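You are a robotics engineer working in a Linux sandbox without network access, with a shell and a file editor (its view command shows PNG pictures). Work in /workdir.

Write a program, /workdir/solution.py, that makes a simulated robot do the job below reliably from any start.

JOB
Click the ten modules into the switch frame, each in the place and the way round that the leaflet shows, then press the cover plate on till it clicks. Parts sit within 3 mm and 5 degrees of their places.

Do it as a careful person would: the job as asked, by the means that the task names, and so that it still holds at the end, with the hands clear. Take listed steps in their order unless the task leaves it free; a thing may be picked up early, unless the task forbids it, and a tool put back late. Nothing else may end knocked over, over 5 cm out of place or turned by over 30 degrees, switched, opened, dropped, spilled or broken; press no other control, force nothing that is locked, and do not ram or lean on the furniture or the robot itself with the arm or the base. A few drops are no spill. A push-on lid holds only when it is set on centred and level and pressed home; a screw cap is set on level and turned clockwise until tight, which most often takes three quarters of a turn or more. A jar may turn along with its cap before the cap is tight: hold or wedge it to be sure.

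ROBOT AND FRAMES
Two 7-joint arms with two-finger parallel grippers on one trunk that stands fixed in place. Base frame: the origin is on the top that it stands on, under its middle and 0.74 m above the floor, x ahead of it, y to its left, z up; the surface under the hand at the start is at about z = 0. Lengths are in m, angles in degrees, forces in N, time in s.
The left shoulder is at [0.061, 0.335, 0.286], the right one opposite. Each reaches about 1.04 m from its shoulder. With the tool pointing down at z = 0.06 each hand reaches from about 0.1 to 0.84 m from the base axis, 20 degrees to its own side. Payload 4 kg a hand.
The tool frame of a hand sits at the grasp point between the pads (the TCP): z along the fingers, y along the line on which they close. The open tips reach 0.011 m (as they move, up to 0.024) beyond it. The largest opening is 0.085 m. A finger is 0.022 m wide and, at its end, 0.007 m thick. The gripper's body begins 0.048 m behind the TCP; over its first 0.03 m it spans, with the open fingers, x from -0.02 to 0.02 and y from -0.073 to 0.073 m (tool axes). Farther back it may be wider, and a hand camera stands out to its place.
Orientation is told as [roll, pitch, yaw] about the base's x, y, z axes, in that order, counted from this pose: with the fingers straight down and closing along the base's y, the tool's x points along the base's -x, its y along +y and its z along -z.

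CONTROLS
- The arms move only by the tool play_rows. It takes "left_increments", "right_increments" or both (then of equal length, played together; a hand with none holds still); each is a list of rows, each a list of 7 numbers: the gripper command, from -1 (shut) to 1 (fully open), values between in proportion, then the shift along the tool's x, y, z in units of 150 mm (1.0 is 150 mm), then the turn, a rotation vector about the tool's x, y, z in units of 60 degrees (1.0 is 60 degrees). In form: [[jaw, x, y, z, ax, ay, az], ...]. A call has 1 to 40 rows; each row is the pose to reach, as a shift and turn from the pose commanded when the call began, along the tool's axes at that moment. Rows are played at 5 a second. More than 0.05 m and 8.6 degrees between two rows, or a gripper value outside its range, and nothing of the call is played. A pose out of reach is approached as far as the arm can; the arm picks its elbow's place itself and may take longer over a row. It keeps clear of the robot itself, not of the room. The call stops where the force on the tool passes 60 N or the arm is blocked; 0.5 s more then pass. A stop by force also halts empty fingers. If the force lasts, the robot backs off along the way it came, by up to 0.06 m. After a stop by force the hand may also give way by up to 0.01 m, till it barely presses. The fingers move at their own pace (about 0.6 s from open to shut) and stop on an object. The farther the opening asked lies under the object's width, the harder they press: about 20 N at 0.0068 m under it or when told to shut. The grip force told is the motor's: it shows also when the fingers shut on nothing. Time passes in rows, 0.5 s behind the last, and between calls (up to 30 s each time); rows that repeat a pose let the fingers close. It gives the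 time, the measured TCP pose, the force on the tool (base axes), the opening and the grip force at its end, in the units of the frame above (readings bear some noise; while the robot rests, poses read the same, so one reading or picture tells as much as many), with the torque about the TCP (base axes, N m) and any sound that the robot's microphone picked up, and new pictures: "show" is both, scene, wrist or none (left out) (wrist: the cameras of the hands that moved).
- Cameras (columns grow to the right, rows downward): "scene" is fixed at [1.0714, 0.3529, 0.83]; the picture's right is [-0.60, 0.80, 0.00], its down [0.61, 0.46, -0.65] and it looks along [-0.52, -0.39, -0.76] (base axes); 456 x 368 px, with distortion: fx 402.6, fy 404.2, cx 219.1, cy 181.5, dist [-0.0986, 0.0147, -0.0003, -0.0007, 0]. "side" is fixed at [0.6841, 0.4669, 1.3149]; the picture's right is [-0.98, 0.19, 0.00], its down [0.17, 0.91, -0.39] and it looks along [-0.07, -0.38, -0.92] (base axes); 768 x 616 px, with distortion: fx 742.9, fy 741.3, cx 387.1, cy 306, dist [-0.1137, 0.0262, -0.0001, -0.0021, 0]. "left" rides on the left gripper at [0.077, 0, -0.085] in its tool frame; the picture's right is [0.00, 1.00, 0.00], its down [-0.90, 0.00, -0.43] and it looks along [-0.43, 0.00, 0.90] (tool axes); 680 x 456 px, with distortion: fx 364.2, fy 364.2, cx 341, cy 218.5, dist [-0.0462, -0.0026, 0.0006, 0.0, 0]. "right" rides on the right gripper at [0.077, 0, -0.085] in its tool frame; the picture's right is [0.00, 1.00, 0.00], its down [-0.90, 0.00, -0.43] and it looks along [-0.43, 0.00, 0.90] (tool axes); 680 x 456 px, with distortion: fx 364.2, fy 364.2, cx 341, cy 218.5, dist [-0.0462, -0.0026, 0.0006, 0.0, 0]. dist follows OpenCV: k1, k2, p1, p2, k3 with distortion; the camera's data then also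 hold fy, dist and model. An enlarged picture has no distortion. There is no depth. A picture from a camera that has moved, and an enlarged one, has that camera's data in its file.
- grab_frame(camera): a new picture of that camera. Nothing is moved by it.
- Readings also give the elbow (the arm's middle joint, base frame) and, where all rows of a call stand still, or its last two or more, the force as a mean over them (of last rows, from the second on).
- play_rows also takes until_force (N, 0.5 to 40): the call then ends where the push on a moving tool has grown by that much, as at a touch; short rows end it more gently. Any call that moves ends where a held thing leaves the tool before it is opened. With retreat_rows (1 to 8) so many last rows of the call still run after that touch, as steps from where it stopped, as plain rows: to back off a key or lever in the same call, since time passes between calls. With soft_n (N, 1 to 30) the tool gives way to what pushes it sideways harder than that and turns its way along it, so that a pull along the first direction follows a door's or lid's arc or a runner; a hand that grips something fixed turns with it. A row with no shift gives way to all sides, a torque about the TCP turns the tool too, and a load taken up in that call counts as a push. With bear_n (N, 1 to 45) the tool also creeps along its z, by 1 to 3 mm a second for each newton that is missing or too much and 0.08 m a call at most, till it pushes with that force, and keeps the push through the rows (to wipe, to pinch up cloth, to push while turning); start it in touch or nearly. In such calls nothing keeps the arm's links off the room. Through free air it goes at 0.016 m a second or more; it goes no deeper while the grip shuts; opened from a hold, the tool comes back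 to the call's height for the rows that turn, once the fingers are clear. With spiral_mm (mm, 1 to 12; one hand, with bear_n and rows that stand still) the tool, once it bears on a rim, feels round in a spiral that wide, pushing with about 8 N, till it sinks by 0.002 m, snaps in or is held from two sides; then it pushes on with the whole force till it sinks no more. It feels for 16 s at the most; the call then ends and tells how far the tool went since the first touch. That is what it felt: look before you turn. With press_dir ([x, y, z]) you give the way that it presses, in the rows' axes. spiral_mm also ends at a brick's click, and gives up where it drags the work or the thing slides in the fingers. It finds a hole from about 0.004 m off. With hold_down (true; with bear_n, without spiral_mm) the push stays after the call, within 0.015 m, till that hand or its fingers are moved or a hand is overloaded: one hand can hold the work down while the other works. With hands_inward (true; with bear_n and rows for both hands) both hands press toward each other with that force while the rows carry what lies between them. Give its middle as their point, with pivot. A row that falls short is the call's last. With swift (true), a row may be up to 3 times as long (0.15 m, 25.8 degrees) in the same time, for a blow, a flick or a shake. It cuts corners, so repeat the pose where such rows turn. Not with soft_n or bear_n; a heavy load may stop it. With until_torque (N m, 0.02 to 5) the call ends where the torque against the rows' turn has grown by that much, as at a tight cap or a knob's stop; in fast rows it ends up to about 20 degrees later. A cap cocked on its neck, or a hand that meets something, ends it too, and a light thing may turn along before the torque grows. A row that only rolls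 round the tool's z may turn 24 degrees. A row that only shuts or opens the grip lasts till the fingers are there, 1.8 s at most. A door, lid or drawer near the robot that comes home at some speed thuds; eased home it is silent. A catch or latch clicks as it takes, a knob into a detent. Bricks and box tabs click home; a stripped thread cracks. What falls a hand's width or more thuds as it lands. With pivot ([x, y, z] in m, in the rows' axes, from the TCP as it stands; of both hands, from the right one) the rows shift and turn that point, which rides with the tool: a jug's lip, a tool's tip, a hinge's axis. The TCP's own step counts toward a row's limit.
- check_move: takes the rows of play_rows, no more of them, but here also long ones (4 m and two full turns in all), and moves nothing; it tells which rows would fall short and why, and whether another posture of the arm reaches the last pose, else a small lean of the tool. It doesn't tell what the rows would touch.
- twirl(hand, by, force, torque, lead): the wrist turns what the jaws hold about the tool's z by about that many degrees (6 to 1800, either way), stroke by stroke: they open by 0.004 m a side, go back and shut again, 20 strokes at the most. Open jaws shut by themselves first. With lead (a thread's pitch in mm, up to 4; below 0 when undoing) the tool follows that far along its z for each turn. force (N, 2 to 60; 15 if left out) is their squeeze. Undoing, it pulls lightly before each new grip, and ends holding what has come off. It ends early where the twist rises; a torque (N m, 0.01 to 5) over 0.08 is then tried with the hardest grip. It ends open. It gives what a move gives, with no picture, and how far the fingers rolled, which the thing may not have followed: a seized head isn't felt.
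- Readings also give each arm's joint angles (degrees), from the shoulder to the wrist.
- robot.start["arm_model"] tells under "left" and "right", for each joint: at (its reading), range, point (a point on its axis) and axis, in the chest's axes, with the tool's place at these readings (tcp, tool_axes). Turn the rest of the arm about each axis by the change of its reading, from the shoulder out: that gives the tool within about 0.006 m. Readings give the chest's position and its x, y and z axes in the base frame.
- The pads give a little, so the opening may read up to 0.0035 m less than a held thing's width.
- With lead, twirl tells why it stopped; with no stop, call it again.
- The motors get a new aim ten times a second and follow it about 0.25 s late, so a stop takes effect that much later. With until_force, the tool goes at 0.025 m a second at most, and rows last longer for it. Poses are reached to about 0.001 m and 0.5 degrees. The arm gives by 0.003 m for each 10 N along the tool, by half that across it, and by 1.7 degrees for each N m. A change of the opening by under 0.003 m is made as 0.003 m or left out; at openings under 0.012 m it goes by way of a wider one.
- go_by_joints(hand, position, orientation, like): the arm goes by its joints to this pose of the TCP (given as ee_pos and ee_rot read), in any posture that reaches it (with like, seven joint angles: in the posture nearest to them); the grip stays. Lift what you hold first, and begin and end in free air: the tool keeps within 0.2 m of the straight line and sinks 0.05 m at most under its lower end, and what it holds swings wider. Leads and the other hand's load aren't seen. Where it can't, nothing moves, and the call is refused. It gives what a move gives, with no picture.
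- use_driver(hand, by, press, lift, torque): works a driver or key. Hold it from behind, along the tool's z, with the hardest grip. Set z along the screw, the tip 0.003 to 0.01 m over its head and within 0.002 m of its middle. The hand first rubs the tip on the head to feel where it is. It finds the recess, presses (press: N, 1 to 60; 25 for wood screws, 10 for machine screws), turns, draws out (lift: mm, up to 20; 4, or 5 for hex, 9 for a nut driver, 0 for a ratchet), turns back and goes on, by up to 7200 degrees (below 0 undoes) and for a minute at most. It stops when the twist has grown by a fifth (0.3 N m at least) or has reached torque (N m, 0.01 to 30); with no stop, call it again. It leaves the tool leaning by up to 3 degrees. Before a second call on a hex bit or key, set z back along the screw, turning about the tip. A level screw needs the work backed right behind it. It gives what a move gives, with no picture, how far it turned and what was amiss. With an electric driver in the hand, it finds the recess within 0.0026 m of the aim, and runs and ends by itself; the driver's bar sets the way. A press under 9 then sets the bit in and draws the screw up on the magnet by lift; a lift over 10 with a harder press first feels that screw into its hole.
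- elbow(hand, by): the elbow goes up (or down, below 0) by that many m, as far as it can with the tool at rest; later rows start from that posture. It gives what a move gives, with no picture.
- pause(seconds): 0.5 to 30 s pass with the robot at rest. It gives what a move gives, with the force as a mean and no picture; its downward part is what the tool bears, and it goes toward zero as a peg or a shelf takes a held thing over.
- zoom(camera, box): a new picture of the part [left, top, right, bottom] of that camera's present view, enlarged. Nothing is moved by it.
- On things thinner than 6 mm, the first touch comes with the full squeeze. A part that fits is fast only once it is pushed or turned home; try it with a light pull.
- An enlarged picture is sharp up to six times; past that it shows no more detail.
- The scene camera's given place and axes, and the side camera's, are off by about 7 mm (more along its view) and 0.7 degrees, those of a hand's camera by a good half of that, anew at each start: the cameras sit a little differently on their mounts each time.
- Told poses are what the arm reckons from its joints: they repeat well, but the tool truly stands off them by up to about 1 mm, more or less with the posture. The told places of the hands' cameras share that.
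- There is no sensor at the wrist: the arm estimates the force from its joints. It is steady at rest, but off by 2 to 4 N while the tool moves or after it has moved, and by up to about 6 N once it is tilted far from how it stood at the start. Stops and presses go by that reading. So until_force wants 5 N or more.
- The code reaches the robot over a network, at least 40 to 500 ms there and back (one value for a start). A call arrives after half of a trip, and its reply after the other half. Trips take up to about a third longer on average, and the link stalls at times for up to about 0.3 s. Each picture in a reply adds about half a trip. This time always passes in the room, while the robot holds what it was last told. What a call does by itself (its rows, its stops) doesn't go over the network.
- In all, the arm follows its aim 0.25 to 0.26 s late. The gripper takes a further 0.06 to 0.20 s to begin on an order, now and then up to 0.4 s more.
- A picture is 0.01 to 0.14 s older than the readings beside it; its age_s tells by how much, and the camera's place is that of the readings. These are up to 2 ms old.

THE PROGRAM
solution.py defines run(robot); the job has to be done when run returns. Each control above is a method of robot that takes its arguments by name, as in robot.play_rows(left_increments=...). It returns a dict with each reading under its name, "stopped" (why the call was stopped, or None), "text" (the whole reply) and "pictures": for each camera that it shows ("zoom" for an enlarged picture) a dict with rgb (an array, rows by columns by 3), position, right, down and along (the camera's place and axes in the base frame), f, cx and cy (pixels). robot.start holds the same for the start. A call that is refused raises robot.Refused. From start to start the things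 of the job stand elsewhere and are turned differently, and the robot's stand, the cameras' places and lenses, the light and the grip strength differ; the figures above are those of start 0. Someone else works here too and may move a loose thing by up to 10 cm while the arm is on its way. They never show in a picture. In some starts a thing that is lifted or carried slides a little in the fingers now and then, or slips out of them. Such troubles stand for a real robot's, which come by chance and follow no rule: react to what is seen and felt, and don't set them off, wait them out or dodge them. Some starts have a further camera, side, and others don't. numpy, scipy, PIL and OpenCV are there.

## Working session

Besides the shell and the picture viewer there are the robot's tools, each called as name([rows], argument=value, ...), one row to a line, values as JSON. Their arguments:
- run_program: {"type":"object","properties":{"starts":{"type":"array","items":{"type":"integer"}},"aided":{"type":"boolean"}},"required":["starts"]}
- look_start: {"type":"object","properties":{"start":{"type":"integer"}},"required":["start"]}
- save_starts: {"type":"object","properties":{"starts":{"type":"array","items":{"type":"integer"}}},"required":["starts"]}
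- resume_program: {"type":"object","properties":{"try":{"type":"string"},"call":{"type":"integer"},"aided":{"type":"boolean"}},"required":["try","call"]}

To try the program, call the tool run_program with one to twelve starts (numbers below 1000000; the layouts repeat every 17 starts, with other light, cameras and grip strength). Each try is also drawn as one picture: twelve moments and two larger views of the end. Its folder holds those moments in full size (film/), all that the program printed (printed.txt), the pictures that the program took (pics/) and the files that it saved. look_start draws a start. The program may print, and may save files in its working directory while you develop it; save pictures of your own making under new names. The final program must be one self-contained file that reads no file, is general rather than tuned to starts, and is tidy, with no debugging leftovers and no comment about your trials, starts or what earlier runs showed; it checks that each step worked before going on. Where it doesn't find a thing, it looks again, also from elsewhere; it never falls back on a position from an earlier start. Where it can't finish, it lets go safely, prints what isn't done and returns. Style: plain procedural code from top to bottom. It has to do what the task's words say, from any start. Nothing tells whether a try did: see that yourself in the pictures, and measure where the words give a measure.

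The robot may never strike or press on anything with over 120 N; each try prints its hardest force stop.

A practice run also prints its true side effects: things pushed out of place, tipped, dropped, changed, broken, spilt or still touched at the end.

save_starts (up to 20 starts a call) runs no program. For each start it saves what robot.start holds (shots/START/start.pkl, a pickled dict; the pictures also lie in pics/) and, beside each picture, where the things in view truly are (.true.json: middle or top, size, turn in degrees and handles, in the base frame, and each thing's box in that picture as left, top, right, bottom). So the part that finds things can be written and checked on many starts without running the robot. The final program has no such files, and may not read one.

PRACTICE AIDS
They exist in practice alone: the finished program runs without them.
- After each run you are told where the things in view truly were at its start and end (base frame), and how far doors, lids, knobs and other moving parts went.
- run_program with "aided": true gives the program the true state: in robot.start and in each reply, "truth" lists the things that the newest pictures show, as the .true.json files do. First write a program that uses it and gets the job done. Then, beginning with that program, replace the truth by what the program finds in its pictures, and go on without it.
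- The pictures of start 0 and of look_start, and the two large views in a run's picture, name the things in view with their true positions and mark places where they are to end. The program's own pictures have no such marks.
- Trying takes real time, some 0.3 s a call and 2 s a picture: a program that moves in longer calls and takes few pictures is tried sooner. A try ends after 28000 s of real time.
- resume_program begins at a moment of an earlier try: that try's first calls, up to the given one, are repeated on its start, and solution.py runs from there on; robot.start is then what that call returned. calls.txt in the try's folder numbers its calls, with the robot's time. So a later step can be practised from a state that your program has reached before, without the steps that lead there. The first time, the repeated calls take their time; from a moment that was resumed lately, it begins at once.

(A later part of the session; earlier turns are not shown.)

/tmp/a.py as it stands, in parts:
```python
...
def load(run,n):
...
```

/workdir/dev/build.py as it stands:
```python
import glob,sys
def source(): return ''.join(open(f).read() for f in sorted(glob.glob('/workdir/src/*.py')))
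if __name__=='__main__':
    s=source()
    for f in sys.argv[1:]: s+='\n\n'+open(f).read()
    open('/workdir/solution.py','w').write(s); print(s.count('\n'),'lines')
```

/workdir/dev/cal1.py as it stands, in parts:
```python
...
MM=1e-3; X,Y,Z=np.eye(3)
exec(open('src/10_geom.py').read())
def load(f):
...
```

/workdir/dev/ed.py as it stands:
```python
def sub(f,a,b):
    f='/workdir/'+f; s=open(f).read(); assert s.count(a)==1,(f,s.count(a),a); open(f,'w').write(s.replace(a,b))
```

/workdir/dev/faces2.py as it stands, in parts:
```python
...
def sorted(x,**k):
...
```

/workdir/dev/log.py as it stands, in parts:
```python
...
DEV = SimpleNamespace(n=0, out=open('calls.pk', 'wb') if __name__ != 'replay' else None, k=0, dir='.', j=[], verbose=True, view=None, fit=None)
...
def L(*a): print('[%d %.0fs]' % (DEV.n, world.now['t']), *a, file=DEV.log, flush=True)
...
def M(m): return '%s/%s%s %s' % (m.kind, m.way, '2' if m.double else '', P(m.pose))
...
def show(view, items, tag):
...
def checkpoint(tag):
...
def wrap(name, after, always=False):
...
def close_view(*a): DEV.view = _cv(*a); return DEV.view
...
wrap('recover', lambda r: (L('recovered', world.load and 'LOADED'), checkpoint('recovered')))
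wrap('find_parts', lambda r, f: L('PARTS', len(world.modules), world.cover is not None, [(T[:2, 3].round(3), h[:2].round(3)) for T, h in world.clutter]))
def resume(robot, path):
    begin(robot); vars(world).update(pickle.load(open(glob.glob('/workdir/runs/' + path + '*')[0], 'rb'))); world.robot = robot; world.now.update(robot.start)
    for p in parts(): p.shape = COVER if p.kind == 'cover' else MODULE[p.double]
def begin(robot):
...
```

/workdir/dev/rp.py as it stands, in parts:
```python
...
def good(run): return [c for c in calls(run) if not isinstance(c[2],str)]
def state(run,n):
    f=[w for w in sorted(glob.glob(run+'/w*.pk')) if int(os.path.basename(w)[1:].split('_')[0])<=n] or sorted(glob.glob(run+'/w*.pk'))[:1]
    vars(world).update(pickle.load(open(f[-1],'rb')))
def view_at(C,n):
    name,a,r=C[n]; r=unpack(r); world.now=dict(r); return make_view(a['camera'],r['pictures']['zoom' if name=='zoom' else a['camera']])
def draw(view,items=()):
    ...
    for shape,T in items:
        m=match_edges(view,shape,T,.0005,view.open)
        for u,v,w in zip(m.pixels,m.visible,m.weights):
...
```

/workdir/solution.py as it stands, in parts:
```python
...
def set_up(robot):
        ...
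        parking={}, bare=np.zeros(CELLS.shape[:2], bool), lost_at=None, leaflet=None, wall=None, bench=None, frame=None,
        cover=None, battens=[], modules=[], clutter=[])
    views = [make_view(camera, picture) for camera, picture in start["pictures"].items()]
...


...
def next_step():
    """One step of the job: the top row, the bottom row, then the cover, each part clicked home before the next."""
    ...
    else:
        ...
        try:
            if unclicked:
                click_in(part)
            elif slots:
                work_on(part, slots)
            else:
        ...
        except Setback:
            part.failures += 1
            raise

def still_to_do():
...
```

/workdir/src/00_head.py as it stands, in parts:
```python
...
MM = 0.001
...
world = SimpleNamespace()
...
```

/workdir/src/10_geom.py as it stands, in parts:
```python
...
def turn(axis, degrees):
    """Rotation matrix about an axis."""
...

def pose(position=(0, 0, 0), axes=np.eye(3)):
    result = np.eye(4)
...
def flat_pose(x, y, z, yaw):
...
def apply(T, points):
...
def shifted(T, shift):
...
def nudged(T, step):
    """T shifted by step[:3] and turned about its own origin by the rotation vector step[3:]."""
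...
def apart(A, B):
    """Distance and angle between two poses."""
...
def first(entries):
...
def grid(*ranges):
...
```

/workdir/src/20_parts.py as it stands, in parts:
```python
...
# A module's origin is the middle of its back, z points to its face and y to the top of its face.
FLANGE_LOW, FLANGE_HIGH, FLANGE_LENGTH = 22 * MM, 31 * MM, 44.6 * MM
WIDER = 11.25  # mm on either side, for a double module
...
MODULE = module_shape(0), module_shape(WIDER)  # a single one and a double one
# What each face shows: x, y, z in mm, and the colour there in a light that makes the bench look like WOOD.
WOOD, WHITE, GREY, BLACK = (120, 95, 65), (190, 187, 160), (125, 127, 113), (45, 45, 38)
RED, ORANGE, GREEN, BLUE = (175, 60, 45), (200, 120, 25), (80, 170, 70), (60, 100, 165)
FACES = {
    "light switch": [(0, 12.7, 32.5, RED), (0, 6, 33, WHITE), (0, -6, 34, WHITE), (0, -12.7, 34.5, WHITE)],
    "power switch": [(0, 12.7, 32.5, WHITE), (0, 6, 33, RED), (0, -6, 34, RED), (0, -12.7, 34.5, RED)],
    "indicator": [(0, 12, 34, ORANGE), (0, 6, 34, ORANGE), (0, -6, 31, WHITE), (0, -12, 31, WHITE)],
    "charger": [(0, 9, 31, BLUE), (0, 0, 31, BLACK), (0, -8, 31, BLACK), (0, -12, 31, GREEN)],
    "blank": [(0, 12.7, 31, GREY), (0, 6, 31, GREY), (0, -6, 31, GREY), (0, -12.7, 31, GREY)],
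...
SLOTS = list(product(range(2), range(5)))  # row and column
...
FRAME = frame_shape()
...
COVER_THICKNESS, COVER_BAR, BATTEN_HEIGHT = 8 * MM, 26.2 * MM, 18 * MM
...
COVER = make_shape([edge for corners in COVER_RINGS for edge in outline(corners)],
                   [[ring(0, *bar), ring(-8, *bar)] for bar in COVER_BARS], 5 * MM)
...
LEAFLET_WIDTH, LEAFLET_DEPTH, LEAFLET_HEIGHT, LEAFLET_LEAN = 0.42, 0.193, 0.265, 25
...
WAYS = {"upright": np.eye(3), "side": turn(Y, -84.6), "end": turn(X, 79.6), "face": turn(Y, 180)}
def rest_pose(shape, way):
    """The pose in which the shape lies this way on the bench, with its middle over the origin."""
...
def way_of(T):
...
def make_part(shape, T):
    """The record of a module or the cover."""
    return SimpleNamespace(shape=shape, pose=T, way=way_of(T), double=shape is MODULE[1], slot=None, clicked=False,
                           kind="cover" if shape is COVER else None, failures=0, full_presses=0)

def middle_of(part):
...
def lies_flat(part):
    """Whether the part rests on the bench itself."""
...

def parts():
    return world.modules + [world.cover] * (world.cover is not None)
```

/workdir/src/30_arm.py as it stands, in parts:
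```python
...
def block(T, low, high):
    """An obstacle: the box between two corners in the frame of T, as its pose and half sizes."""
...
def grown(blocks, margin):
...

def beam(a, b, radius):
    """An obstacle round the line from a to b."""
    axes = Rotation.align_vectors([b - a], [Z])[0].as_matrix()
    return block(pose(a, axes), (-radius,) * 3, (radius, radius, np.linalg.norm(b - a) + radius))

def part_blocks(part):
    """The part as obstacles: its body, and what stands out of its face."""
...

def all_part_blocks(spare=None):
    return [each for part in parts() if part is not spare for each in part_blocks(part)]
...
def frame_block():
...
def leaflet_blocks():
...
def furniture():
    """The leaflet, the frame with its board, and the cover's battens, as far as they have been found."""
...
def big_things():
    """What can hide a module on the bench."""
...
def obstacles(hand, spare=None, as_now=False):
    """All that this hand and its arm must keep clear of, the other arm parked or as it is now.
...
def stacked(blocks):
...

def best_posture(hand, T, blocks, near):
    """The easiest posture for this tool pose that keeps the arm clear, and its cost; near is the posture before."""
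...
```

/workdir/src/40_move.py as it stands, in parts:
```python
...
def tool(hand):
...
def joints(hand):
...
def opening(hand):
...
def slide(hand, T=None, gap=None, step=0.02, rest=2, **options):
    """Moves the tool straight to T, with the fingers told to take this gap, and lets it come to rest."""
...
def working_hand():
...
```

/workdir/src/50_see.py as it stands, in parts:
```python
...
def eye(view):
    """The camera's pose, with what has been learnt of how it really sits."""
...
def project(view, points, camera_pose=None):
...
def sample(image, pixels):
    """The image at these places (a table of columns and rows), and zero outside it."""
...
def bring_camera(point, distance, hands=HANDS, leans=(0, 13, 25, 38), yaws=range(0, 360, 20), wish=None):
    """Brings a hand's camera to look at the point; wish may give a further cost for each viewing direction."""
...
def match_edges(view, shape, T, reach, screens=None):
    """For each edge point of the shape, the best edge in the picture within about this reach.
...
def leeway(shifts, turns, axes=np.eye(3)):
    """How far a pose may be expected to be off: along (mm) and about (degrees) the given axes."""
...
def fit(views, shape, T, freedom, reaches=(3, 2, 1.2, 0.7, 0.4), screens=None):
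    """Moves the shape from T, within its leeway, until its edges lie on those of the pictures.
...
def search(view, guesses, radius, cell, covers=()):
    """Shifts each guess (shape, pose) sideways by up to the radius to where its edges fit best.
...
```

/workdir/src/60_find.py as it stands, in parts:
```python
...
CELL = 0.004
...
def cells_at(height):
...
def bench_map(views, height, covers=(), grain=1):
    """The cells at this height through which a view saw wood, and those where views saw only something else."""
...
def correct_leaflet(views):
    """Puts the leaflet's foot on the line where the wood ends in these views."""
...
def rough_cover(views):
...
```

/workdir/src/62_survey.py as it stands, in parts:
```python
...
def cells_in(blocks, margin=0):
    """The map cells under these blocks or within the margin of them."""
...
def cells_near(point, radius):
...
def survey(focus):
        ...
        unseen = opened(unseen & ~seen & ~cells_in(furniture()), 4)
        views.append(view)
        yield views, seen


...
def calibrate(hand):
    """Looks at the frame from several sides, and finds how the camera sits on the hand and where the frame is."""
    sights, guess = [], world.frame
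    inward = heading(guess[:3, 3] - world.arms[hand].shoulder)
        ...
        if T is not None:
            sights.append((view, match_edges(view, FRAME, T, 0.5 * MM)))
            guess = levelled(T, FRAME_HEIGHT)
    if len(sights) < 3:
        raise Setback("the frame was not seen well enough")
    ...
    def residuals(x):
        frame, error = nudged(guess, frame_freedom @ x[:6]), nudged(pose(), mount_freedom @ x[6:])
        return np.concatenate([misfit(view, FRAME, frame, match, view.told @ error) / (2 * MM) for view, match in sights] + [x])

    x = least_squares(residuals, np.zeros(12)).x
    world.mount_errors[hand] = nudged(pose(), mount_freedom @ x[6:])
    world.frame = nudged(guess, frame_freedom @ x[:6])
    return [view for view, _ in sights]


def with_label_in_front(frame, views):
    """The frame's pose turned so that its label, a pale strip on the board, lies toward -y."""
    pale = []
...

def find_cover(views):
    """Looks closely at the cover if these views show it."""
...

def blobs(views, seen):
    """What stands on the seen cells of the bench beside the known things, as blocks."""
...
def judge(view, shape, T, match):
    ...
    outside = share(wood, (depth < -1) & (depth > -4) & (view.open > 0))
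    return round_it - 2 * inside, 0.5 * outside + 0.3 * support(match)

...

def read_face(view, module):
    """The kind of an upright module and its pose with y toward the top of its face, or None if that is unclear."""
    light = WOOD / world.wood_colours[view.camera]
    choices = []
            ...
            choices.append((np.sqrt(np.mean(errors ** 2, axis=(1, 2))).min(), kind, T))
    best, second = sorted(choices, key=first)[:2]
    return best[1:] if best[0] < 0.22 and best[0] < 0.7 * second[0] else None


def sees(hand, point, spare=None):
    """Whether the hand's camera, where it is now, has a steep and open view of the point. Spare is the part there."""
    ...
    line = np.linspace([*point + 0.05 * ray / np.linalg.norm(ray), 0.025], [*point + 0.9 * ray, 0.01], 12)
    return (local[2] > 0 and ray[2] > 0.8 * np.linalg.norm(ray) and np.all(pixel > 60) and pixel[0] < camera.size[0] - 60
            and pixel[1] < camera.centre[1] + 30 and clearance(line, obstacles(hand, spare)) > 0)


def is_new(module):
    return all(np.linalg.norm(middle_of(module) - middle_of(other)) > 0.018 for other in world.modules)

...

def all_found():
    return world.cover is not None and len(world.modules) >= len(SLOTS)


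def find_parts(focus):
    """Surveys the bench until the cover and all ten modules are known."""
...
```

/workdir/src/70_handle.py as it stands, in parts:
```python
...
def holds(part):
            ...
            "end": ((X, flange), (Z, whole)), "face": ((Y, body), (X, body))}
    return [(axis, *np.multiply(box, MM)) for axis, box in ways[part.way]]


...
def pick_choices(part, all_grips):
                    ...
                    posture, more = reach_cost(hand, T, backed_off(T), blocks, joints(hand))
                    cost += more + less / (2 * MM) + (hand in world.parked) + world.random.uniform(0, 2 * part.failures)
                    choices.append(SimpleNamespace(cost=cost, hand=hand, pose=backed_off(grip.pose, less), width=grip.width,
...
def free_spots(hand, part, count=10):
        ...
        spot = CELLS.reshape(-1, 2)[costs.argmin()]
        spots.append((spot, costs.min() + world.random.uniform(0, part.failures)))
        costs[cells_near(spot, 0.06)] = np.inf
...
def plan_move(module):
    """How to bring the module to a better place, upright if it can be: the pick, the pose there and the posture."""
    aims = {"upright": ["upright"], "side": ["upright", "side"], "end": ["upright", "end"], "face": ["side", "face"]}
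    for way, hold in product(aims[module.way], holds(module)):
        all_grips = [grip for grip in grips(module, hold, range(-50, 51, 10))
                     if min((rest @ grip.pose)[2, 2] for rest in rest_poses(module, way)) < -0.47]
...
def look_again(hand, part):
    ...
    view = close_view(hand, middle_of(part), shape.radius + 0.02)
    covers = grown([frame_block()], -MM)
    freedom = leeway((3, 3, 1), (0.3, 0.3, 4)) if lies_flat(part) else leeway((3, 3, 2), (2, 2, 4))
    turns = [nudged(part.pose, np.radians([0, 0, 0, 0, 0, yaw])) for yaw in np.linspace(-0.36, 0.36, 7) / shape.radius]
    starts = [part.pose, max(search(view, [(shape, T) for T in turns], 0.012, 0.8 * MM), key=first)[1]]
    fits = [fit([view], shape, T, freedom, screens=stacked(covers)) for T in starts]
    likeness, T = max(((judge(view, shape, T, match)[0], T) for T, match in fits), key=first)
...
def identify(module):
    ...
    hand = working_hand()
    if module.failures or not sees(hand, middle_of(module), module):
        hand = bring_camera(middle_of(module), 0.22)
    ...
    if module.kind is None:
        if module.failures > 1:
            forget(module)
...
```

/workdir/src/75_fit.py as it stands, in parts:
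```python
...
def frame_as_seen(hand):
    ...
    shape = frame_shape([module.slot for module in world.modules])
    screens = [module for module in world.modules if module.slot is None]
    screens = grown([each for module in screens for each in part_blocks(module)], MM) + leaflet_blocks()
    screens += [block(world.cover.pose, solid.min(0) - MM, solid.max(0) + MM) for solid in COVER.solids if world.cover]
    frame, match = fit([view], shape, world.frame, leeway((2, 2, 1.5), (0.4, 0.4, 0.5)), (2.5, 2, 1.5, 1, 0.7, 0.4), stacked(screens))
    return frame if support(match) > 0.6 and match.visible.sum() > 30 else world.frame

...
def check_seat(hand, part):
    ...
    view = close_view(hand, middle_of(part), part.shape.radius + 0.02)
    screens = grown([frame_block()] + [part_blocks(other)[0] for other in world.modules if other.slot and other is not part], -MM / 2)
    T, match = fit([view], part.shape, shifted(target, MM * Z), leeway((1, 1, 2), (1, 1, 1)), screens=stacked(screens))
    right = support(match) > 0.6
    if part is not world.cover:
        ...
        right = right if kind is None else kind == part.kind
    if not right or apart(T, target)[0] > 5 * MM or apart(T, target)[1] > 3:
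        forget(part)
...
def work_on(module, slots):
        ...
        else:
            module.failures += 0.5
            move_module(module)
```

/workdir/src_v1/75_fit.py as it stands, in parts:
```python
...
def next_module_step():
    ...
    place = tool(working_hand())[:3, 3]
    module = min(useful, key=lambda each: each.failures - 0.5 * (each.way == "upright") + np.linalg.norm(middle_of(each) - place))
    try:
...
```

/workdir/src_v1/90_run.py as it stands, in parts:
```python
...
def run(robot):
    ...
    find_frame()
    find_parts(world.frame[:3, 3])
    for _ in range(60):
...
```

View /tmp/m.png

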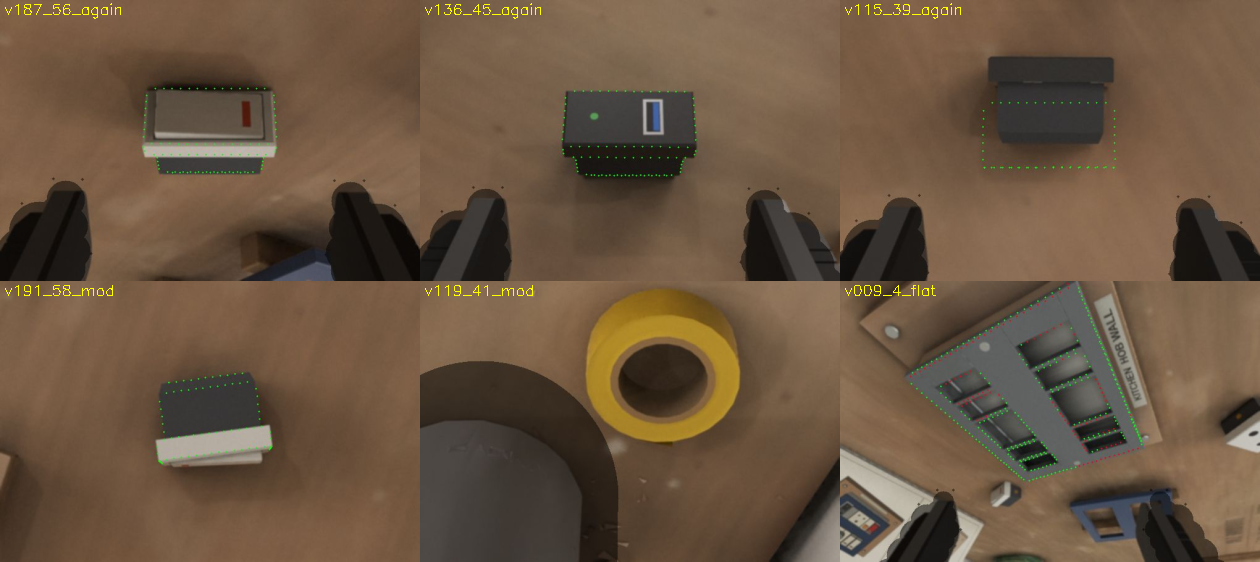

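```bash
cd /workdir && n=$(grep -n 'the hand met something' runs/014_start3/log.txt | cut -d: -f1); sed -n "$((n-12)),$((n+14))p" runs/014_start3/log.txt | cut -c1-170; echo; grep -h 'SETBACK\|left the tool\|REFUSED\|thud' runs/014_start[23]/log.txt | cut -c1-150; grep -h 'PARTS' runs/014_start3/log.txt | cut -c1-30
```

```text
[610 1202s]  slide {'step': 0.005, 'until_force': 10} [-0.9 -0.1 -0.4] z 46.1 F [0.3, -0.3, -0.8] gap 0.0595
[611 1204s]  slide {'gap': 0, 'rest': 0} False z 46.8 F [0.3, 0.5, -0.9] gap 0.0445
[612 1206s]  slide {'step': 0.012, 'rest': 0} [0.1 0.6 0.3] z 107.1 F [0.1, -0.1, -0.9] gap 0.0445
[612 1206s]  vias 2
[615 1210s]  travel right (585.8 57.7 132.1 | -179.8 0.2) q [ 34.  56.  -6.  48.   5.  76. 142.] dq 2.5
[616 1212s]  slide {} [-0.5  0.5 -0.4] z 109.7 F [1.3, -1.1, -0.9] gap 0.0445
[617 1213s]  slide {} [-0.  -0.4 -0.6] z 109.5 F [1.4, -0.6, -0.6] gap 0.0445
[618 1214s]  slide {} [ 0.1 -0.2  0.6] z 110.7 F [0.5, -0.6, -1.0] gap 0.0445
[619 1214s] held: slip [ 0.6 -0.1  1.2] [ 0.2 -0.2 -0.2] True like 0.95 sup 1.00 gap 0.0445 1
[620 1214s] frame seen True [0.5 0.4 0. ] 0.4 sup 0.92 of 266
[621 1216s] play_rows stopped in row 3 (right hand): the held thing left the tool; the commanded pose is now the []
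[621 1216s]  slide {} [ 0.1  0.9 -0.1] z 111.0 F [0.6, -0.5, -0.6] gap 0.004
[621 1216s] next_step SETBACK the hand met something
[621 1216s] recovered None
[622 1221s]  travel right (579.8 14.6 345.8 | 80.0 18.5) q [ 29.  36.   7.  52. -20.  82.  57.] dq 2.2
[624 1225s]  travel right (298.2 -218.0 310.6 | 100.0 5.5) q [-11.  -7. -26. 112.  -9.  74.  88.] dq 2.0
[625 1225s] module near [ 0.302 -0.239] None judged [(-2.0, 0.5), (-2.0, 0.5), (-2.0, 0.5)]
[626 1229s]  travel right (532.7 -171.8 345.8 | 60.0 18.5) q [ 20.  17.  13.  83. -20.  71.  58.] dq 1.9
[628 1233s]  travel right (196.0 -292.7 310.6 | 60.0 5.5) q [ -3. -27.  -4. 125.  -7.  80.  60.] dq 1.7
[629 1233s] module near [ 0.185 -0.312] None judged [(-1.45, 0.4), (-1.52, 0.36), (-1.61, 0.41)]
[630 1237s]  travel right (270.1 -279.9 375.8 | 59.5 0.0) q [-26. -16. -27. 105.  -7.  89.  60.] dq 2.6
[631 1241s]  travel left (672.5 324.0 345.1 | -60.0 18.4) q [ -5.  37.   7.  49. -22.  87.  70.] dq 0.9
[633 1246s]  travel left (179.4 206.1 345.1 | -140.0 18.4) q [ 31. -15.  10. 115. -14.  89. 119.] dq 1.7
[635 1250s]  travel left (270.1 430.1 375.8 | -99.0 0.0) q [ -9. -12.  13. 104.   3.  88. 120.] dq 1.0
[636 1251s]  travel right (348.2 -287.4 347.3 | 60.0 5.5) q [-31.  -6. -30. 104.  -8.  78.  62.] dq 1.2
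[638 1254s]  travel right (223.6 -326.3 299.6 | 40.0 6.5) q [-30. -18. -26. 121.  -3.  80.  46.] dq 2.2
[639 1254s] module near [ 0.16 -0.38] None judged [(-0.01, 0.55), (0.11, 0.36), (-0.0, 0.46)]

[108 300s] next_step SETBACK the place for the part is taken
[175 451s] REFUSED go_by_joints was refused: it found no way there; nothing moved
[357 858s] go_by_joints stopped (left hand): the held thing left the tool; the commanded pose is now the measured  []
[357 858s] travel SETBACK the arm was stopped on its way
[391 944s] go_by_joints stopped (left hand): the held thing left the tool; the commanded pose is now the measured  ['heard: thud']
[391 944s] travel SETBACK the arm was stopped on its way
[544 1251s] REFUSED go_by_joints was refused: it found no way there; nothing moved
[65 174s] REFUSED go_by_joints was refused: it found no way there; nothing moved
[65 174s] REFUSED go_by_joints was refused: it found no way there; nothing moved
[65 174s] REFUSED go_by_joints was refused: it found no way there; nothing moved
[66 178s] REFUSED go_by_joints was refused: it found no way there; nothing moved
[66 178s] travel SETBACK the arm found no way
[397 780s] go_by_joints stopped (left hand): the held thing left the tool; the commanded pose is now the measured  ['heard: thud']
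[397 780s] travel SETBACK the arm was stopped on its way
[417 827s] go_by_joints stopped (left hand): the held thing left the tool; the commanded pose is now the measured  []
[417 827s] travel SETBACK the arm was stopped on its way
[435 876s] next_step SETBACK the part is not between the fingers
[436 877s] play_rows stopped in row 3 (left hand): the held thing left the tool; the commanded pose is now the  []
[555 1096s] go_by_joints stopped (left hand): the held thing left the tool; the commanded pose is now the measured  ['heard: thud']
[555 1096s] travel SETBACK the arm was stopped on its way
[621 1216s] play_rows stopped in row 3 (right hand): the held thing left the tool; the commanded pose is now the []
[621 1216s] next_step SETBACK the hand met something
[57 160s] PARTS 10 True [(arra
[406 802s] PARTS 10 True [(arr
[429 856s] PARTS 10 True [(arr
[443 890s] PARTS 10 True [(arr
[559 1101s] PARTS 10 True [(ar
[643 1265s] PARTS 9 True [(arr
[704 1387s] PARTS 9 True [(arr
[743 1490s] PARTS 9 True [(arr
[766 1554s] PARTS 9 True [(arr
[802 1646s] PARTS 9 True [(arr
[830 1721s] PARTS 9 True [(arr
[858 1798s] PARTS 9 True [(arr
[890 1889s] PARTS 9 True [(arr
[914 1961s] PARTS 9 True [(arr
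[938 2032s] PARTS 9 True [(arr
[962 2099s] PARTS 9 True [(arr
[990 2174s] PARTS 9 True [(arr
[1027 2271s] PARTS 9 True [(ar
[1061 2370s] PARTS 9 True [(ar
[1089 2447s] PARTS 9 True [(ar
[1123 2563s] PARTS 9 True [(ar
[1154 2655s] PARTS 9 True [(ar
[1186 2738s] PARTS 9 True [(ar
[1210 2811s] PARTS 9 True [(ar
[1234 2880s] PARTS 9 True [(ar
[1258 2947s] PARTS 9 True [(ar
```

```bash
cd /workdir && python3 - <<'EOF'
import sys; sys.path.insert(0,'/workdir/dev')
from ed import sub
sub('dev/rp.py',"    vars(world).update(pickle.load(open(f[-1],'rb')))\n","    vars(world).update(pickle.load(open(f[-1],'rb')))\n    for p in parts(): p.shape = COVER if getattr(p,'kind',0) == 'cover' else MODULE[p.double]\n")
sub('dev/rp.py',"m=match_edges(view,shape,T,.0005,view.open)","m=match_edges(view,shape,T,.0005)")
EOF
cat > dev/faces3.py <<'EOF'
from rp import *
import re
# read_face on every logged upright look; prints best errors
rows=[]; ims=[]
for run in sys.argv[1:]:
    C=good(run); state(run,9999)
    for m in re.finditer(r'\[(\d+) \d+s\] again (\S[^/]*)/upright(2?) \((\S+) (\S+) (\S+) \| (\S+) \S+\) judged \[\((\S+),',open(run+'/log.txt').read()):
        n=int(m[1]); 
        if float(m[8])<.7 or m[2]=='cover': continue
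        v=view_at(C,n); shape=MODULE[bool(m[3])]; T=flat_pose(*[float(m[i])*MM for i in (4,5,6)],float(m[7]))
        T,_=fit([v],shape,T,leeway((1,1,1),(.3,.3,1)),reaches=(.7,.4)); mod=make_part(shape,T)
        ch=face_choices(v,mod); rows.append((ch[0][1],round(ch[0][0],3),round(ch[0][0]/ch[1][0],2),ch[1][1],m[2],run[-9:],n))
        if ch[0][1]=='charger' or m[2]=='None':
            T=ch[0][2]; g=grid(np.arange(-12,12,.15),np.arange(24,-24,-.15),[31]).reshape(160,320,3)*MM
            ims.append(np.clip(sample(v.rgb,project(v,apply(T,g)))*WOOD/world.wood_colours[v.camera],0,255)[:,:,::-1]); print(run[-9:],n,ims[-1][20:40,150:170].mean((0,1))[::-1].round(),ims[-1][75:85,90:110].mean(0)[:,::-1].round()[::2].tolist())
for k in FACES:
    r=[x for x in rows if x[0]==k]
    if r: print(k,len(r),'err max',max(x[1] for x in r),'mean %.3f'%np.mean([x[1] for x in r]),'ratio max',max(x[2] for x in r),[x for x in r if x[4]!=k])
if ims: cv2.imwrite('/tmp/m.png',np.vstack([np.hstack((ims+[ims[0]*0]*3)[i:i+3]) for i in range(0,len(ims),3)]))
EOF
python3 - <<'EOF'
import sys; sys.path.insert(0,'/workdir/dev')
from ed import sub
sub('src/62_survey.py','''def read_face(view, module):
    """The kind of an upright module and its pose with y toward the top of its face, or None if that is unclear."""
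''','''def face_choices(view, module):
    """How badly each kind of face fits the module each way round, the best first: error, kind and pose."""
''')
sub('src/62_survey.py','''    best, second = sorted(choices, key=first)[:2]
    return best[1:]''','''    return sorted(choices, key=first)


def read_face(view, module):
    """The kind of an upright module and its pose with y toward the top of its face, or None if that is unclear."""
    best, second = face_choices(view, module)[:2]
    return best[1:]''')
EOF
python3 dev/faces3.py runs/014_start*
```

```text
14_start2 200 [53. 52. 46.] [[127.0, 125.0, 113.0], [68.0, 76.0, 87.0], [56.0, 81.0, 120.0], [60.0, 97.0, 154.0], [56.0, 97.0, 160.0], [57.0, 98.0, 161.0], [57.0, 97.0, 160.0], [60.0, 96.0, 152.0], [54.0, 76.0, 111.0], [41.0, 48.0, 58.0]]
14_start2 444 [51. 50. 44.] [[115.0, 116.0, 111.0], [76.0, 88.0, 104.0], [58.0, 85.0, 126.0], [55.0, 94.0, 149.0], [53.0, 96.0, 155.0], [54.0, 96.0, 156.0], [55.0, 96.0, 154.0], [56.0, 92.0, 144.0], [50.0, 75.0, 111.0], [43.0, 54.0, 69.0]]
14_start3 237 [65. 63. 55.] [[153.0, 151.0, 136.0], [89.0, 100.0, 111.0], [66.0, 93.0, 132.0], [67.0, 105.0, 159.0], [65.0, 105.0, 164.0], [65.0, 106.0, 165.0], [66.0, 106.0, 165.0], [68.0, 103.0, 155.0], [60.0, 81.0, 115.0], [48.0, 56.0, 67.0]]
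14_start3 460 [77. 76. 66.] [[178.0, 175.0, 158.0], [105.0, 115.0, 124.0], [78.0, 106.0, 148.0], [81.0, 122.0, 183.0], [77.0, 123.0, 190.0], [77.0, 123.0, 190.0], [77.0, 122.0, 188.0], [80.0, 119.0, 178.0], [74.0, 98.0, 139.0], [61.0, 70.0, 85.0]]
14_start4 136 [72. 71. 63.] [[143.0, 146.0, 139.0], [89.0, 100.0, 115.0], [71.0, 95.0, 131.0], [70.0, 104.0, 152.0], [69.0, 106.0, 157.0], [68.0, 105.0, 158.0], [69.0, 105.0, 157.0], [70.0, 100.0, 145.0], [63.0, 81.0, 110.0], [55.0, 61.0, 70.0]]
light switch 21 err max 0.078 mean 0.044 ratio max 0.27 []
power switch 4 err max 0.106 mean 0.084 ratio max 0.24 []
indicator 11 err max 0.112 mean 0.063 ratio max 0.32 []
charger 5 err max 0.167 mean 0.114 ratio max 0.77 [('charger', 0.167, 0.77, 'blank', 'None', '14_start4', 136)]
blank 5 err max 0.078 mean 0.056 ratio max 0.2 []
socket 9 err max 0.08 mean 0.039 ratio max 0.18 []
fan regulator 7 err max 0.087 mean 0.071 ratio max 0.2 [][ WARN:0@3.015] global loadsave.cpp:1063 imwrite_ Unsupported depth image for selected encoder is fallbacked to CV_8U.
```

View /tmp/m.png

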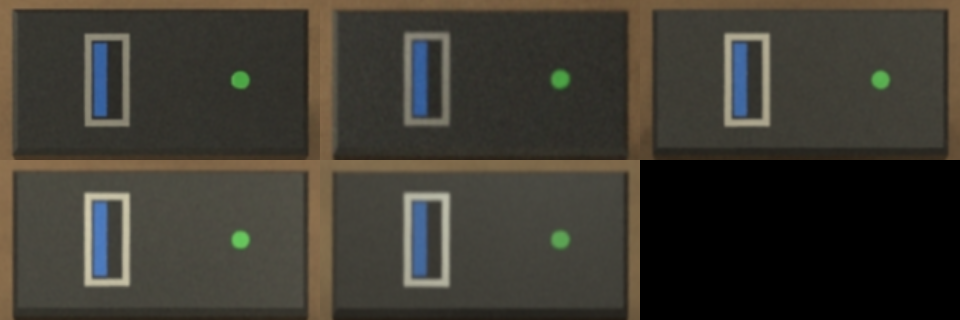

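```bash
cd /workdir && python3 - <<'EOF'
import sys,re; sys.path.insert(0,'/workdir/dev')
from ed import sub
sub('src/20_parts.py','WOOD, WHITE, GREY, BLACK = (120, 95, 65), (190, 187, 160), (125, 127, 113), (45, 45, 38)','WOOD, WHITE, GREY, DARK, BLACK = (120, 95, 65), (190, 187, 160), (125, 127, 113), (62, 61, 54), (45, 45, 38)')
sub('src/20_parts.py','[(0, 9, 31, BLUE), (0, 0, 31, BLACK), (0, -8, 31, BLACK), (0, -12, 31, GREEN)]','[(3, 9, 31, BLUE), (-3, 9, 31, BLUE), (0, 0, 31, DARK), (0, -7, 31, DARK), (0, -12, 31, GREEN)]')
sub('src/20_parts.py','FLANGE_LOW, FLANGE_HIGH, FLANGE_LENGTH = 22 * MM, 31 * MM, 44.6 * MM','FLANGE_LOW = 22 * MM  # the foot of the flange, which comes to lie on the frame')
sub('src/20_parts.py','failures=0, full_presses=0)','full_presses=0)')
sub('src/20_parts.py','''def parts():''','''def troubles_at(point):
    """How many steps have failed with a part at this place."""
    return sum(np.linalg.norm(each[:2] - point[:2]) < 0.03 for each in world.troubles)


def failures(part):
    return troubles_at(middle_of(part))


def parts():''')
sub('src/62_survey.py','return round_it - 2 * inside, 0.5','return round_it - min(2 * inside, 0.3), 0.5')
sub('src/62_survey.py','''            sights.append((view, match_edges(view, FRAME, T, 0.5 * MM)))
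''','''            views.append(view)
            seen.append(T)
''')
sub('src/62_survey.py','sights, guess = [], world.frame','views, seen, guess = [], [], world.frame')
sub('src/62_survey.py','if len(sights) < 3:','if len(views) < 3:')
sub('src/62_survey.py','''for view, match in sights] + [x])

    x = least_squares(residuals, np.zeros(12)).x
    world.mount_errors[hand] = nudged(pose(), mount_freedom @ x[6:])
    world.frame = nudged(guess, frame_freedom @ x[:6])
    return [view for view, _ in sights]
''','''for view, match in sights] + [x])

    for reach in (0.5, 1.2, 0.8):
        sights = [(view, match_edges(view, FRAME, T, reach * MM)) for view, T in zip(views, seen)]
        x = least_squares(residuals, np.zeros(12)).x
        world.mount_errors[hand] = nudged(pose(), mount_freedom @ x[6:])
        world.frame = nudged(guess, frame_freedom @ x[:6])
        seen = [fit([view], FRAME, world.frame, leeway((1, 1, 1), (0.2, 0.2, 0.3)), reaches=(1.5, 1, 0.6))[0] for view in views]
    return views
''')
sub('src/62_survey.py','''    for reach in (0.5, 1.2, 0.8):
        sights = [(view, match_edges(view, FRAME, T, reach * MM)) for view, T in zip(views, seen)]''','''    for _ in range(2):
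        sights = [(view, match_edges(view, FRAME, T, 0.5 * MM)) for view, T in zip(views, seen)]''')
# move find_cover and find_parts into the new section
s=open('/workdir/src/62_survey.py').read()
a=s.index('def find_cover'); b=s.index('def blobs'); s=s[:a]+s[b:]
s=s[:s.index('\n\ndef all_found')]
s=s.replace('def sees(hand, point, spare=None):','def sees(hand, point, spare=None, lean=37):').replace('ray[2] > 0.8 * np.linalg.norm(ray) and np.all(pixel > 60) and pixel[0] < camera.size[0] - 60\n            and','ray[2] > np.cos(np.radians(lean)) * np.linalg.norm(ray) and np.all(pixel > 60)\n            and pixel[0] < camera.size[0] - 60 and')
open('/workdir/src/62_survey.py','w').write(s)
sub('src/30_arm.py','''def all_part_blocks(spare=None):''','''def solid_blocks(part):
    """The part as blocks that follow its shape."""
    return [block(part.pose, solid.min(0), solid.max(0)) for solid in part.shape.solids]


def all_part_blocks(spare=None):''')
sub('src/30_arm.py','''def beam(a, b, radius):
    """An obstacle round the line from a to b."""
    axes = Rotation.align_vectors([b - a], [Z])[0].as_matrix()
    return block(pose(a, axes), ''','''def beam(a, b, radius):
    """An obstacle round the line from a to b."""
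    return block(pose(a, axes_along(b - a)), ''')
sub('src/10_geom.py','''def pose(position''','''def axes_along(direction):
    """Axes whose z has this direction."""
    return Rotation.align_vectors([direction], [Z])[0].as_matrix()


def pose(position''')
sub('src/70_handle.py','''    return [(axis, *np.multiply(box, MM)) for axis, box in ways[part.way]]
''','''    central = [(axis, *np.multiply(box, MM)) for axis, box in ways[part.way]]
    shifts = [(7 + wider) * MM * X if axis is Y else 14 * MM * Y for axis, _, _ in central]
    return central + [(axis, middle + side * shift, half - shift) for (axis, middle, half), shift in zip(central, shifts)
                      for side in (-1, 1)]
''')
sub('src/70_handle.py','world.random.uniform(0, 2 * part.failures)','world.random.uniform(0, 2 * failures(part))')
sub('src/70_handle.py','costs.min() + world.random.uniform(0, part.failures)','costs.min() + 2 * troubles_at(spot)')
sub('src/70_handle.py','''    aims = {"upright": ["upright"], "side": ["upright", "side"], "end": ["upright", "end"], "face": ["side", "face"]}
    for way, hold in product(aims[module.way], holds(module)):
''','''    for way, hold in [*product(WAYS, holds(module)[:2]), *product(WAYS, holds(module)[2:])]:
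''')
sub('src/70_handle.py','if module.failures or not sees','if failures(module) or not sees')
sub('src/70_handle.py','if module.failures > 1:','if failures(module) > 1:')
sub('src/70_handle.py','''    covers = grown([frame_block()], -MM)
''','')
sub('src/70_handle.py','freedom, screens=stacked(covers)) for','freedom, screens=screens_for(part)) for')
sub('src/75_fit.py','''            module.failures += 0.5
''','''            world.troubles.append(middle_of(module))
''')
sub('src/75_fit.py','''    screens = [module for module in world.modules if module.slot is None]
    screens = grown([each for module in screens for each in part_blocks(module)], MM) + leaflet_blocks()
    screens += [block(world.cover.pose, solid.min(0) - MM, solid.max(0) + MM) for solid in COVER.solids if world.cover]
    frame, match = fit([view], shape, world.frame, leeway((2, 2, 1.5), (0.4, 0.4, 0.5)), (2.5, 2, 1.5, 1, 0.7, 0.4), stacked(screens))
''','''    loose = [each for part in parts() if part.slot not in SLOTS for each in solid_blocks(part)]
    frame, match = fit([view], shape, world.frame, leeway((2, 2, 1.5), (0.4, 0.4, 0.5)), reaches=(2.5, 2, 1.5, 1, 0.7, 0.4),
                       screens=stacked(grown(loose, MM) + leaflet_blocks()))
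''')
sub('src/75_fit.py','''    screens = grown([frame_block()] + [part_blocks(other)[0] for other in world.modules if other.slot and other is not part], -MM / 2)
    T, match = fit([view], part.shape, shifted(target, MM * Z), leeway((1, 1, 2), (1, 1, 1)), screens=stacked(screens))
''','''    T, match = fit([view], part.shape, shifted(target, 2 * MM * Z), leeway((1, 1, 2), (1, 1, 1)), screens=screens_for(part))
''')
sub('src/75_fit.py','apart(T, target)[0] > 5 * MM','apart(T, target)[0] > 5.5 * MM')
sub('src/30_arm.py','''def best_posture(''','''def screens_for(part=None):
    """The frame and all other parts, as stacked blocks that can hide this part."""
    return stacked(grown([frame_block()] + [each for other in parts() if other is not part for each in solid_blocks(other)], -MM / 2))


def best_posture(''')
sub('src/90_run.py','cover=None, battens=[], modules=[], clutter=[])','cover=None, battens=[], modules=[], clutter=[], troubles=[])')
sub('src/90_run.py','key=lambda each: each.failures - 0.5','key=lambda each: failures(each) - 0.5')
sub('src/90_run.py','''        try:
            if unclicked:
                click_in(part)
''','''        place = middle_of(part)
        try:
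            if unclicked:
                click_in(part)
''')
sub('src/90_run.py','            part.failures += 1\n','            world.troubles.append(place)\n')
EOF
cat > src/78_search.py <<'EOF'


# ---------------------------------------------------------------- looking for parts, wherever they have got to

def edge_score(match):
    return np.sum(np.minimum(match.weights / 0.6, 1)) / max(match.visible.sum(), 40)


def find_fallen(hand, guesses, radius):
    """Looks for a part that may lie askew on anything, within the radius of some guesses (shape, pose).

    What seems to be one is looked at again from another side. Returns the part and that view, or None.
    """
    shape, T = guesses[-1]
    view = close_view(hand, apply(T, shape.middle), radius + shape.radius + 0.01)
    ray = axes_along(apply(T, shape.middle) - eye(view)[:3, 3])
    results = search(view, guesses, radius, max(1.6 * MM, shape.radius / 40))
    screens, choices = screens_for(), []
    for index in np.argsort([-score for score, _ in results])[:40]:
        shape, T = guesses[index][0], results[index][1]
        T, match = fit([view], shape, T, leeway((3, 3, 20), (8, 8, 8), ray), reaches=(3, 2.2, 1.6, 1.2, 0.8))
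        T, match = fit([view], shape, T, leeway((2, 2, 10), (4, 4, 4), ray), reaches=(1, 0.7, 0.5), screens=screens)
        if is_new(make_part(shape, T)):
            choices.append((edge_score(match), shape, T))
    choices = [choice for choice in sorted(choices, key=first)[::-1][:8] if choice[0] > 0.6]
    if not choices or choices[0][0] < 0.7:
        return None
    _, shape, T = choices[0]
    hand = bring_camera(apply(T, shape.middle), 0.19 + shape.radius, leans=(13, 25, 38),
                        wish=lambda along: 12 * abs(np.linalg.norm(along - ray[:, 2]) - 0.5))
    second = close_view(hand, apply(T, shape.middle), shape.radius + 0.03)
    results = []
    for (_, shape, T), depth in product(choices, range(-16, 17, 4)):
        T, match = fit([view, second], shape, shifted(T, depth * MM * ray[:, 2]), leeway((3, 3, 6), (5, 5, 5), ray),
                       reaches=(2, 1.5, 1), screens=screens)
        T, match = fit([second], shape, T, leeway((1, 1, 1), (1, 1, 1)), reaches=(0.8, 0.5), screens=screens)
        results.append((edge_score(match) + edge_score(match_edges(view, shape, T, MM, screens)), make_part(shape, T)))
    score, part = max(results, key=first)
    return (part, second) if score > 1.45 and is_new(part) else None


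def find_cover(views):
    """Looks closely at the cover if these views show it."""
    guess = rough_cover(views)
    if guess is None:
        return
    hand = bring_camera(guess[:3, 3], 0.33, leans=(13, 25, 38, 50))
    T = find_flat_part(close_view(hand, guess[:3, 3], 0.14), COVER, guess, 0.04)
    if T is None:
        guesses = [(COVER, levelled(guess, height * MM) @ pose(axes=turn(Z, yaw) @ turn(X, roll) @ turn(Y, pitch)))
                   for height, yaw, roll, pitch in grid(range(8, 81, 12), range(-9, 10, 3), range(-24, 25, 8), range(-24, 25, 8))]
        found = find_fallen(hand, guesses, 0.05)
        if not found:
            return
        T = found[0].pose
    world.cover = make_part(COVER, T if apart(T, world.frame)[1] < 90 else T @ HALF_TURN)
    world.battens = world.battens or [block(levelled(T, 0), (-0.075, -0.085, 0), (0.075, 0.085, BATTEN_HEIGHT - 2 * MM))]
    note_seat(world.cover, ["front"])


def note_seat(part, slots):
    """Notes it if the part has fallen right into one of these slots."""
    flips = (pose(), HALF_TURN) if part.kind in ("blank", "cover") else [pose()]
    for slot, flip in product(slots, flips):
        distance, angle = apart(part.pose @ flip, seat(world.frame, slot))
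        if distance < 5.5 * MM and angle < 3:
            part.slot, part.pose = slot, seat(world.frame, slot)


def find_strays(focus, radius):
    """Looks for the missing modules on and beside all that stands on the bench within this radius, the nearest first."""
    attitudes = [turn(Z, yaw) @ turn(X, tilt) @ turn(Z, spin) for tilt, yaw in grid(range(0, 181, 15), range(0, 360, 15))
                 for spin in np.linspace(0, 180, 1 + int(11.5 * np.sin(np.radians(tilt))), endpoint=False)]
    things = furniture()[len(leaflet_blocks()):] + big_things()[len(leaflet_blocks()):] + world.clutter
    things.append(block(world.leaflet, (-LEAFLET_WIDTH / 2, -0.01, 0), (LEAFLET_WIDTH / 2, -0.01, 0)))
    lattice = np.s_[world.random.integers(12)::12, world.random.integers(12)::12]
    points = cells_at(0.04)[lattice][(cells_in(things, 0.035) & cells_near(focus, radius))[lattice]]
    for point in sorted(points, key=lambda point: np.linalg.norm(point - focus)):
        doubles = sum(module.double for module in world.modules)
        shapes = [MODULE[0]] * (len(world.modules) - doubles < 8) + [MODULE[1]] * (doubles < 2)
        if not shapes:
            return
        try:
            hand = working_hand()
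            if not sees(hand, point, lean=22) or tool(hand)[2, 3] < 0.25:
                hand = bring_camera(point, 0.38)
            found = find_fallen(hand, [(shape, pose(point - axes @ shape.middle, axes))
                                       for shape, axes in product(shapes, attitudes)], 0.032)
        except Setback:
            continue
        if found:
            module, view = found
            world.modules.append(module)
            if module.way == "upright":
                module.kind, module.pose = read_face(view, module) or (None, module.pose)
                note_seat(module, [slot for slot in open_slots() if kind_for(slot) == module.kind])


def all_found():
    return world.cover is not None and len(world.modules) >= len(SLOTS)


def find_parts(focus, lost):
    """Surveys the bench, first round the focus, until the cover and all ten modules are known.

    Lost tells that a part has gone missing at the focus.
    """
    examined = []
    for views, seen in survey(focus):
        correct_leaflet(views)
        bare = bench_map(views, 0.012)[0]
        world.bare = np.where(seen, bare, world.bare)
        world.modules = [module for module in world.modules
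                         if not (lies_flat(module) and (seen & bare)[cells_near(middle_of(module), 2 * CELL)].all())]
        try:
            if world.cover is None:
                find_cover(views)
            find_modules(views, seen, examined)
        except Setback:
            continue
        if lost and len(views) == 1:
            find_strays(focus, 0.12)
        if all_found():
            return
    find_strays(focus, np.inf)
EOF
python3 - <<'EOF'
import sys,re; sys.path.insert(0,'/workdir/dev')
from ed import sub
sub('src/90_run.py','find_parts(focus)','find_parts(focus, lost=True)')
sub('src/90_run.py','find_parts(world.frame[:3, 3])','find_parts(world.frame[:3, 3], lost=False)')
sub('src/62_survey.py','''def is_new(module):
    return all(np.linalg.norm(middle_of(module) - middle_of(other)) > 0.018 for other in world.modules)''','''def is_new(part):
    return part.shape is COVER or all(np.linalg.norm(middle_of(part) - middle_of(other)) > 0.018 for other in world.modules)''')
sub('dev/log.py',"wrap('find_parts', lambda r, f:","wrap('find_parts', lambda r, f, **k:")
sub('dev/log.py',"def resume(robot, path):","""DEV.es = []
wrap('edge_score', lambda r, m: DEV.es.append(round(float(r), 2)))
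_ffn = find_fallen
def find_fallen(hand, guesses, radius):
    DEV.es = []; n = DEV.n; t = _time.process_time(); shape, T = guesses[-1]; checkpoint('tile') if not getattr(DEV, 'tiled', 0) > n - 12 else 0; DEV.tiled = n
    r = _ffn(hand, guesses, radius); e = DEV.es; two = DEV.n > n + 1
    L('fallen', n + 1, (apply(T, shape.middle) * 1e3).round().tolist(), len(guesses), r and M(r[0]), 'two views' * two, 'first', max(e[:8 if two else 99], default=0), 'last', two and max(np.add(e[-2::-2][:9], e[-1::-2][:9])), '%.1fs' % (_time.process_time() - t))
    if r: show(r[1], [(r[0].shape, r[0].pose, match_edges(r[1], r[0].shape, r[0].pose, .0005, screens_for()))], 'stray')
    return r
wrap('note_seat', lambda r, m, s: L('note_seat', M(m), m.slot))
def resume(robot, path):""")
sub('dev/log.py',"    for p in parts(): p.shape = COVER if p.kind == 'cover' else MODULE[p.double]","    vars(world).setdefault('troubles', [])\n    for p in parts(): p.shape = COVER if p.kind == 'cover' else MODULE[p.double]")
EOF
cat > dev/drop.py <<'EOF'
# stress test: lets loads fall over the frame, the board and the cover
DEV.rs = None; DEV.drops = 0; DEV.limit = 3000
_carry = carry
def carry(target, posture):
    if DEV.rs is None: DEV.rs = np.random.default_rng(int(world.frame[0, 3] * 1e7) % 100000)
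    rs = DEV.rs; ld = world.load; cover = ld.part.shape is COVER
    to_slot = target[2, 3] > .02
    if DEV.drops < 30 and rs.random() < (.7 if cover else .55 if to_slot else .12):
        u = rs.random()
        if cover: xy = rs.normal(0, .02, 2) + target[:2, 3] + rs.uniform(0, .9) ** 2 * (ld.part.pose - target)[:2, 3]
        elif u < .4 and to_slot: xy = target[:2, 3] + rs.normal(0, .005, 2)
        elif u < .88: xy = apply(world.frame, np.append(rs.uniform(-1, 1, 2) * [.11, .085], 0))[:2]
        else: xy = apply(world.cover.pose, np.append(rs.uniform(-1, 1, 2) * [.09, .075], 0))[:2]
        for k in range(12):
            t = nudged(pose((*xy, rs.uniform(.005, .04) + (.035 if cover else .012)), target[:3, :3]), np.r_[0, 0, 0, np.radians(rs.normal(0, (3, 3, 15) if cover else (6, 6, 10 + 5 * k)))])
            T = shifted(t, STAND_OFF * Z) @ np.linalg.inv(ld.held); q, c = best_posture(ld.hand, T, obstacles(ld.hand, ld.part), joints(ld.hand))
            if c < np.inf:
                _carry(t, q); DEV.drops += 1; DEV.setbacks -= 1; L('DROP', M(ld.part)); slide(ld.hand, gap=opening(ld.hand) + .012); slide(ld.hand, gap=0); follow_load()
    _carry(target, posture)
EOF
python3 dev/names.py; python3 dev/faces3.py runs/014_start* | tail -7; cat > dev/x3.py <<'EOF'
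DEV.limit = 600
def run(robot):
    resume(robot, '014_start3/w621_'); find_parts(world.lost_at, lost=True); world.lost_at = None
    next_step()
    while still_to_do():
        try: next_step()
        except Setback: recover()
EOF
python3 dev/build.py dev/log.py dev/x3.py; grep -n '' runs/014_start3/calls.txt | sed -n '620,628p'; grep -c REFUSED runs/014_start3/log.txt
```

```text
unused ['run'] longest line 134
light switch 21 err max 0.078 mean 0.044 ratio max 0.27 []
power switch 4 err max 0.106 mean 0.084 ratio max 0.25 []
indicator 11 err max 0.112 mean 0.063 ratio max 0.32 []
charger 5 err max 0.07 mean 0.055 ratio max 0.31 [('charger', 0.06, 0.27, 'blank', 'None', '14_start4', 136)]
blank 5 err max 0.078 mean 0.056 ratio max 0.24 []
socket 9 err max 0.08 mean 0.039 ratio max 0.18 []
fan regulator 7 err max 0.087 mean 0.071 ratio max 0.2 []
2042 lines
620:620 1214.4 s zoom
621:621 1215.8 s play_rows
622:622 1221.1 s go_by_joints
623:623 1221.2 s grab_frame
624:624 1225.2 s go_by_joints
625:625 1225.3 s zoom
626:626 1229.3 s go_by_joints
627:627 1229.4 s grab_frame
628:628 1233.0 s go_by_joints
4[ WARN:0@3.947] global loadsave.cpp:1063 imwrite_ Unsupported depth image for selected encoder is fallbacked to CV_8U.
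```

```bash
cd /workdir && grep 'frame seen\|CLICK' runs/014_start2/log.txt | tail -9 | cut -c1-100; cat > /tmp/a.py <<'EOF'
import sys; sys.path.insert(0,'/workdir/dev')
from rp import *
import rp,time,re
run='runs/014_start2'; C=good(run)
ns=[int(m) for m in re.findall(r'\[(\d+) \d+s\] frame seen',open(run+'/log.txt').read())]
state(run,ns[-3]); world.troubles=[]
v=[view_at(C,n) for n in (ns[-4],ns[-5])]
gone=[m for m in world.modules if m.slot==(1,1)][0]; world.modules=[m for m in world.modules if m is not gone]
k=[0]
def cv(*a): k[0]+=1; return v[k[0]%2]
rp.close_view=cv; rp.bring_camera=lambda *a,**k:'left'; rp.sees=lambda *a,**k:True
t=time.time(); find_strays(middle_of(gone),.05); print(time.time()-t,k,world.modules[-1].kind,world.modules[-1].slot,gone.kind)
m=world.modules[-1]
for w in WAYS:
    m2=make_part(MODULE[0],flat_pose(.45,.1,0,30)@rest_pose(MODULE[0],w)); world.modules.append(m2); world.parked={'right'}; t=time.time()
    p,T,q=plan_move(m2); print(w,'->',way_of(T),p.tilt,p.width,round(time.time()-t,1)); world.modules.pop()
EOF
python3 /tmp/a.py
```

```text
[570 1300s] CLICK indicator (1, 1) True 1
[585 1336s] frame seen True [ 1.   1.  -0.2] 0.2 sup 0.96 of 231
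[592 1348s] frame seen True [ 0.7  0.7 -0.4] 0.3 sup 0.93 of 336
[595 1350s] frame seen True [ 0.7  0.5 -0.2] 0.3 sup 0.95 of 340
[603 1368s] CLICK socket (1, 2) True 1
[625 1406s] frame seen True [-0.3 -0.5  0.4] 0.2 sup 0.96 of 169
[630 1414s] frame seen True [-0.4 -0.1  0.7] 0.5 sup 1.00 of 217
[633 1419s] frame seen True [0.1 0.3 0.9] 0.4 sup 0.99 of 217
[639 1431s] CLICK cover front True 1
10.636537075042725 [4] blank None indicator
upright -> upright 0 0.0446 8.2
side -> upright -30 0.0446 5.3
end -> upright -30 0.022 4.9
face -> end 50 0.018600000000000002 5.0
```

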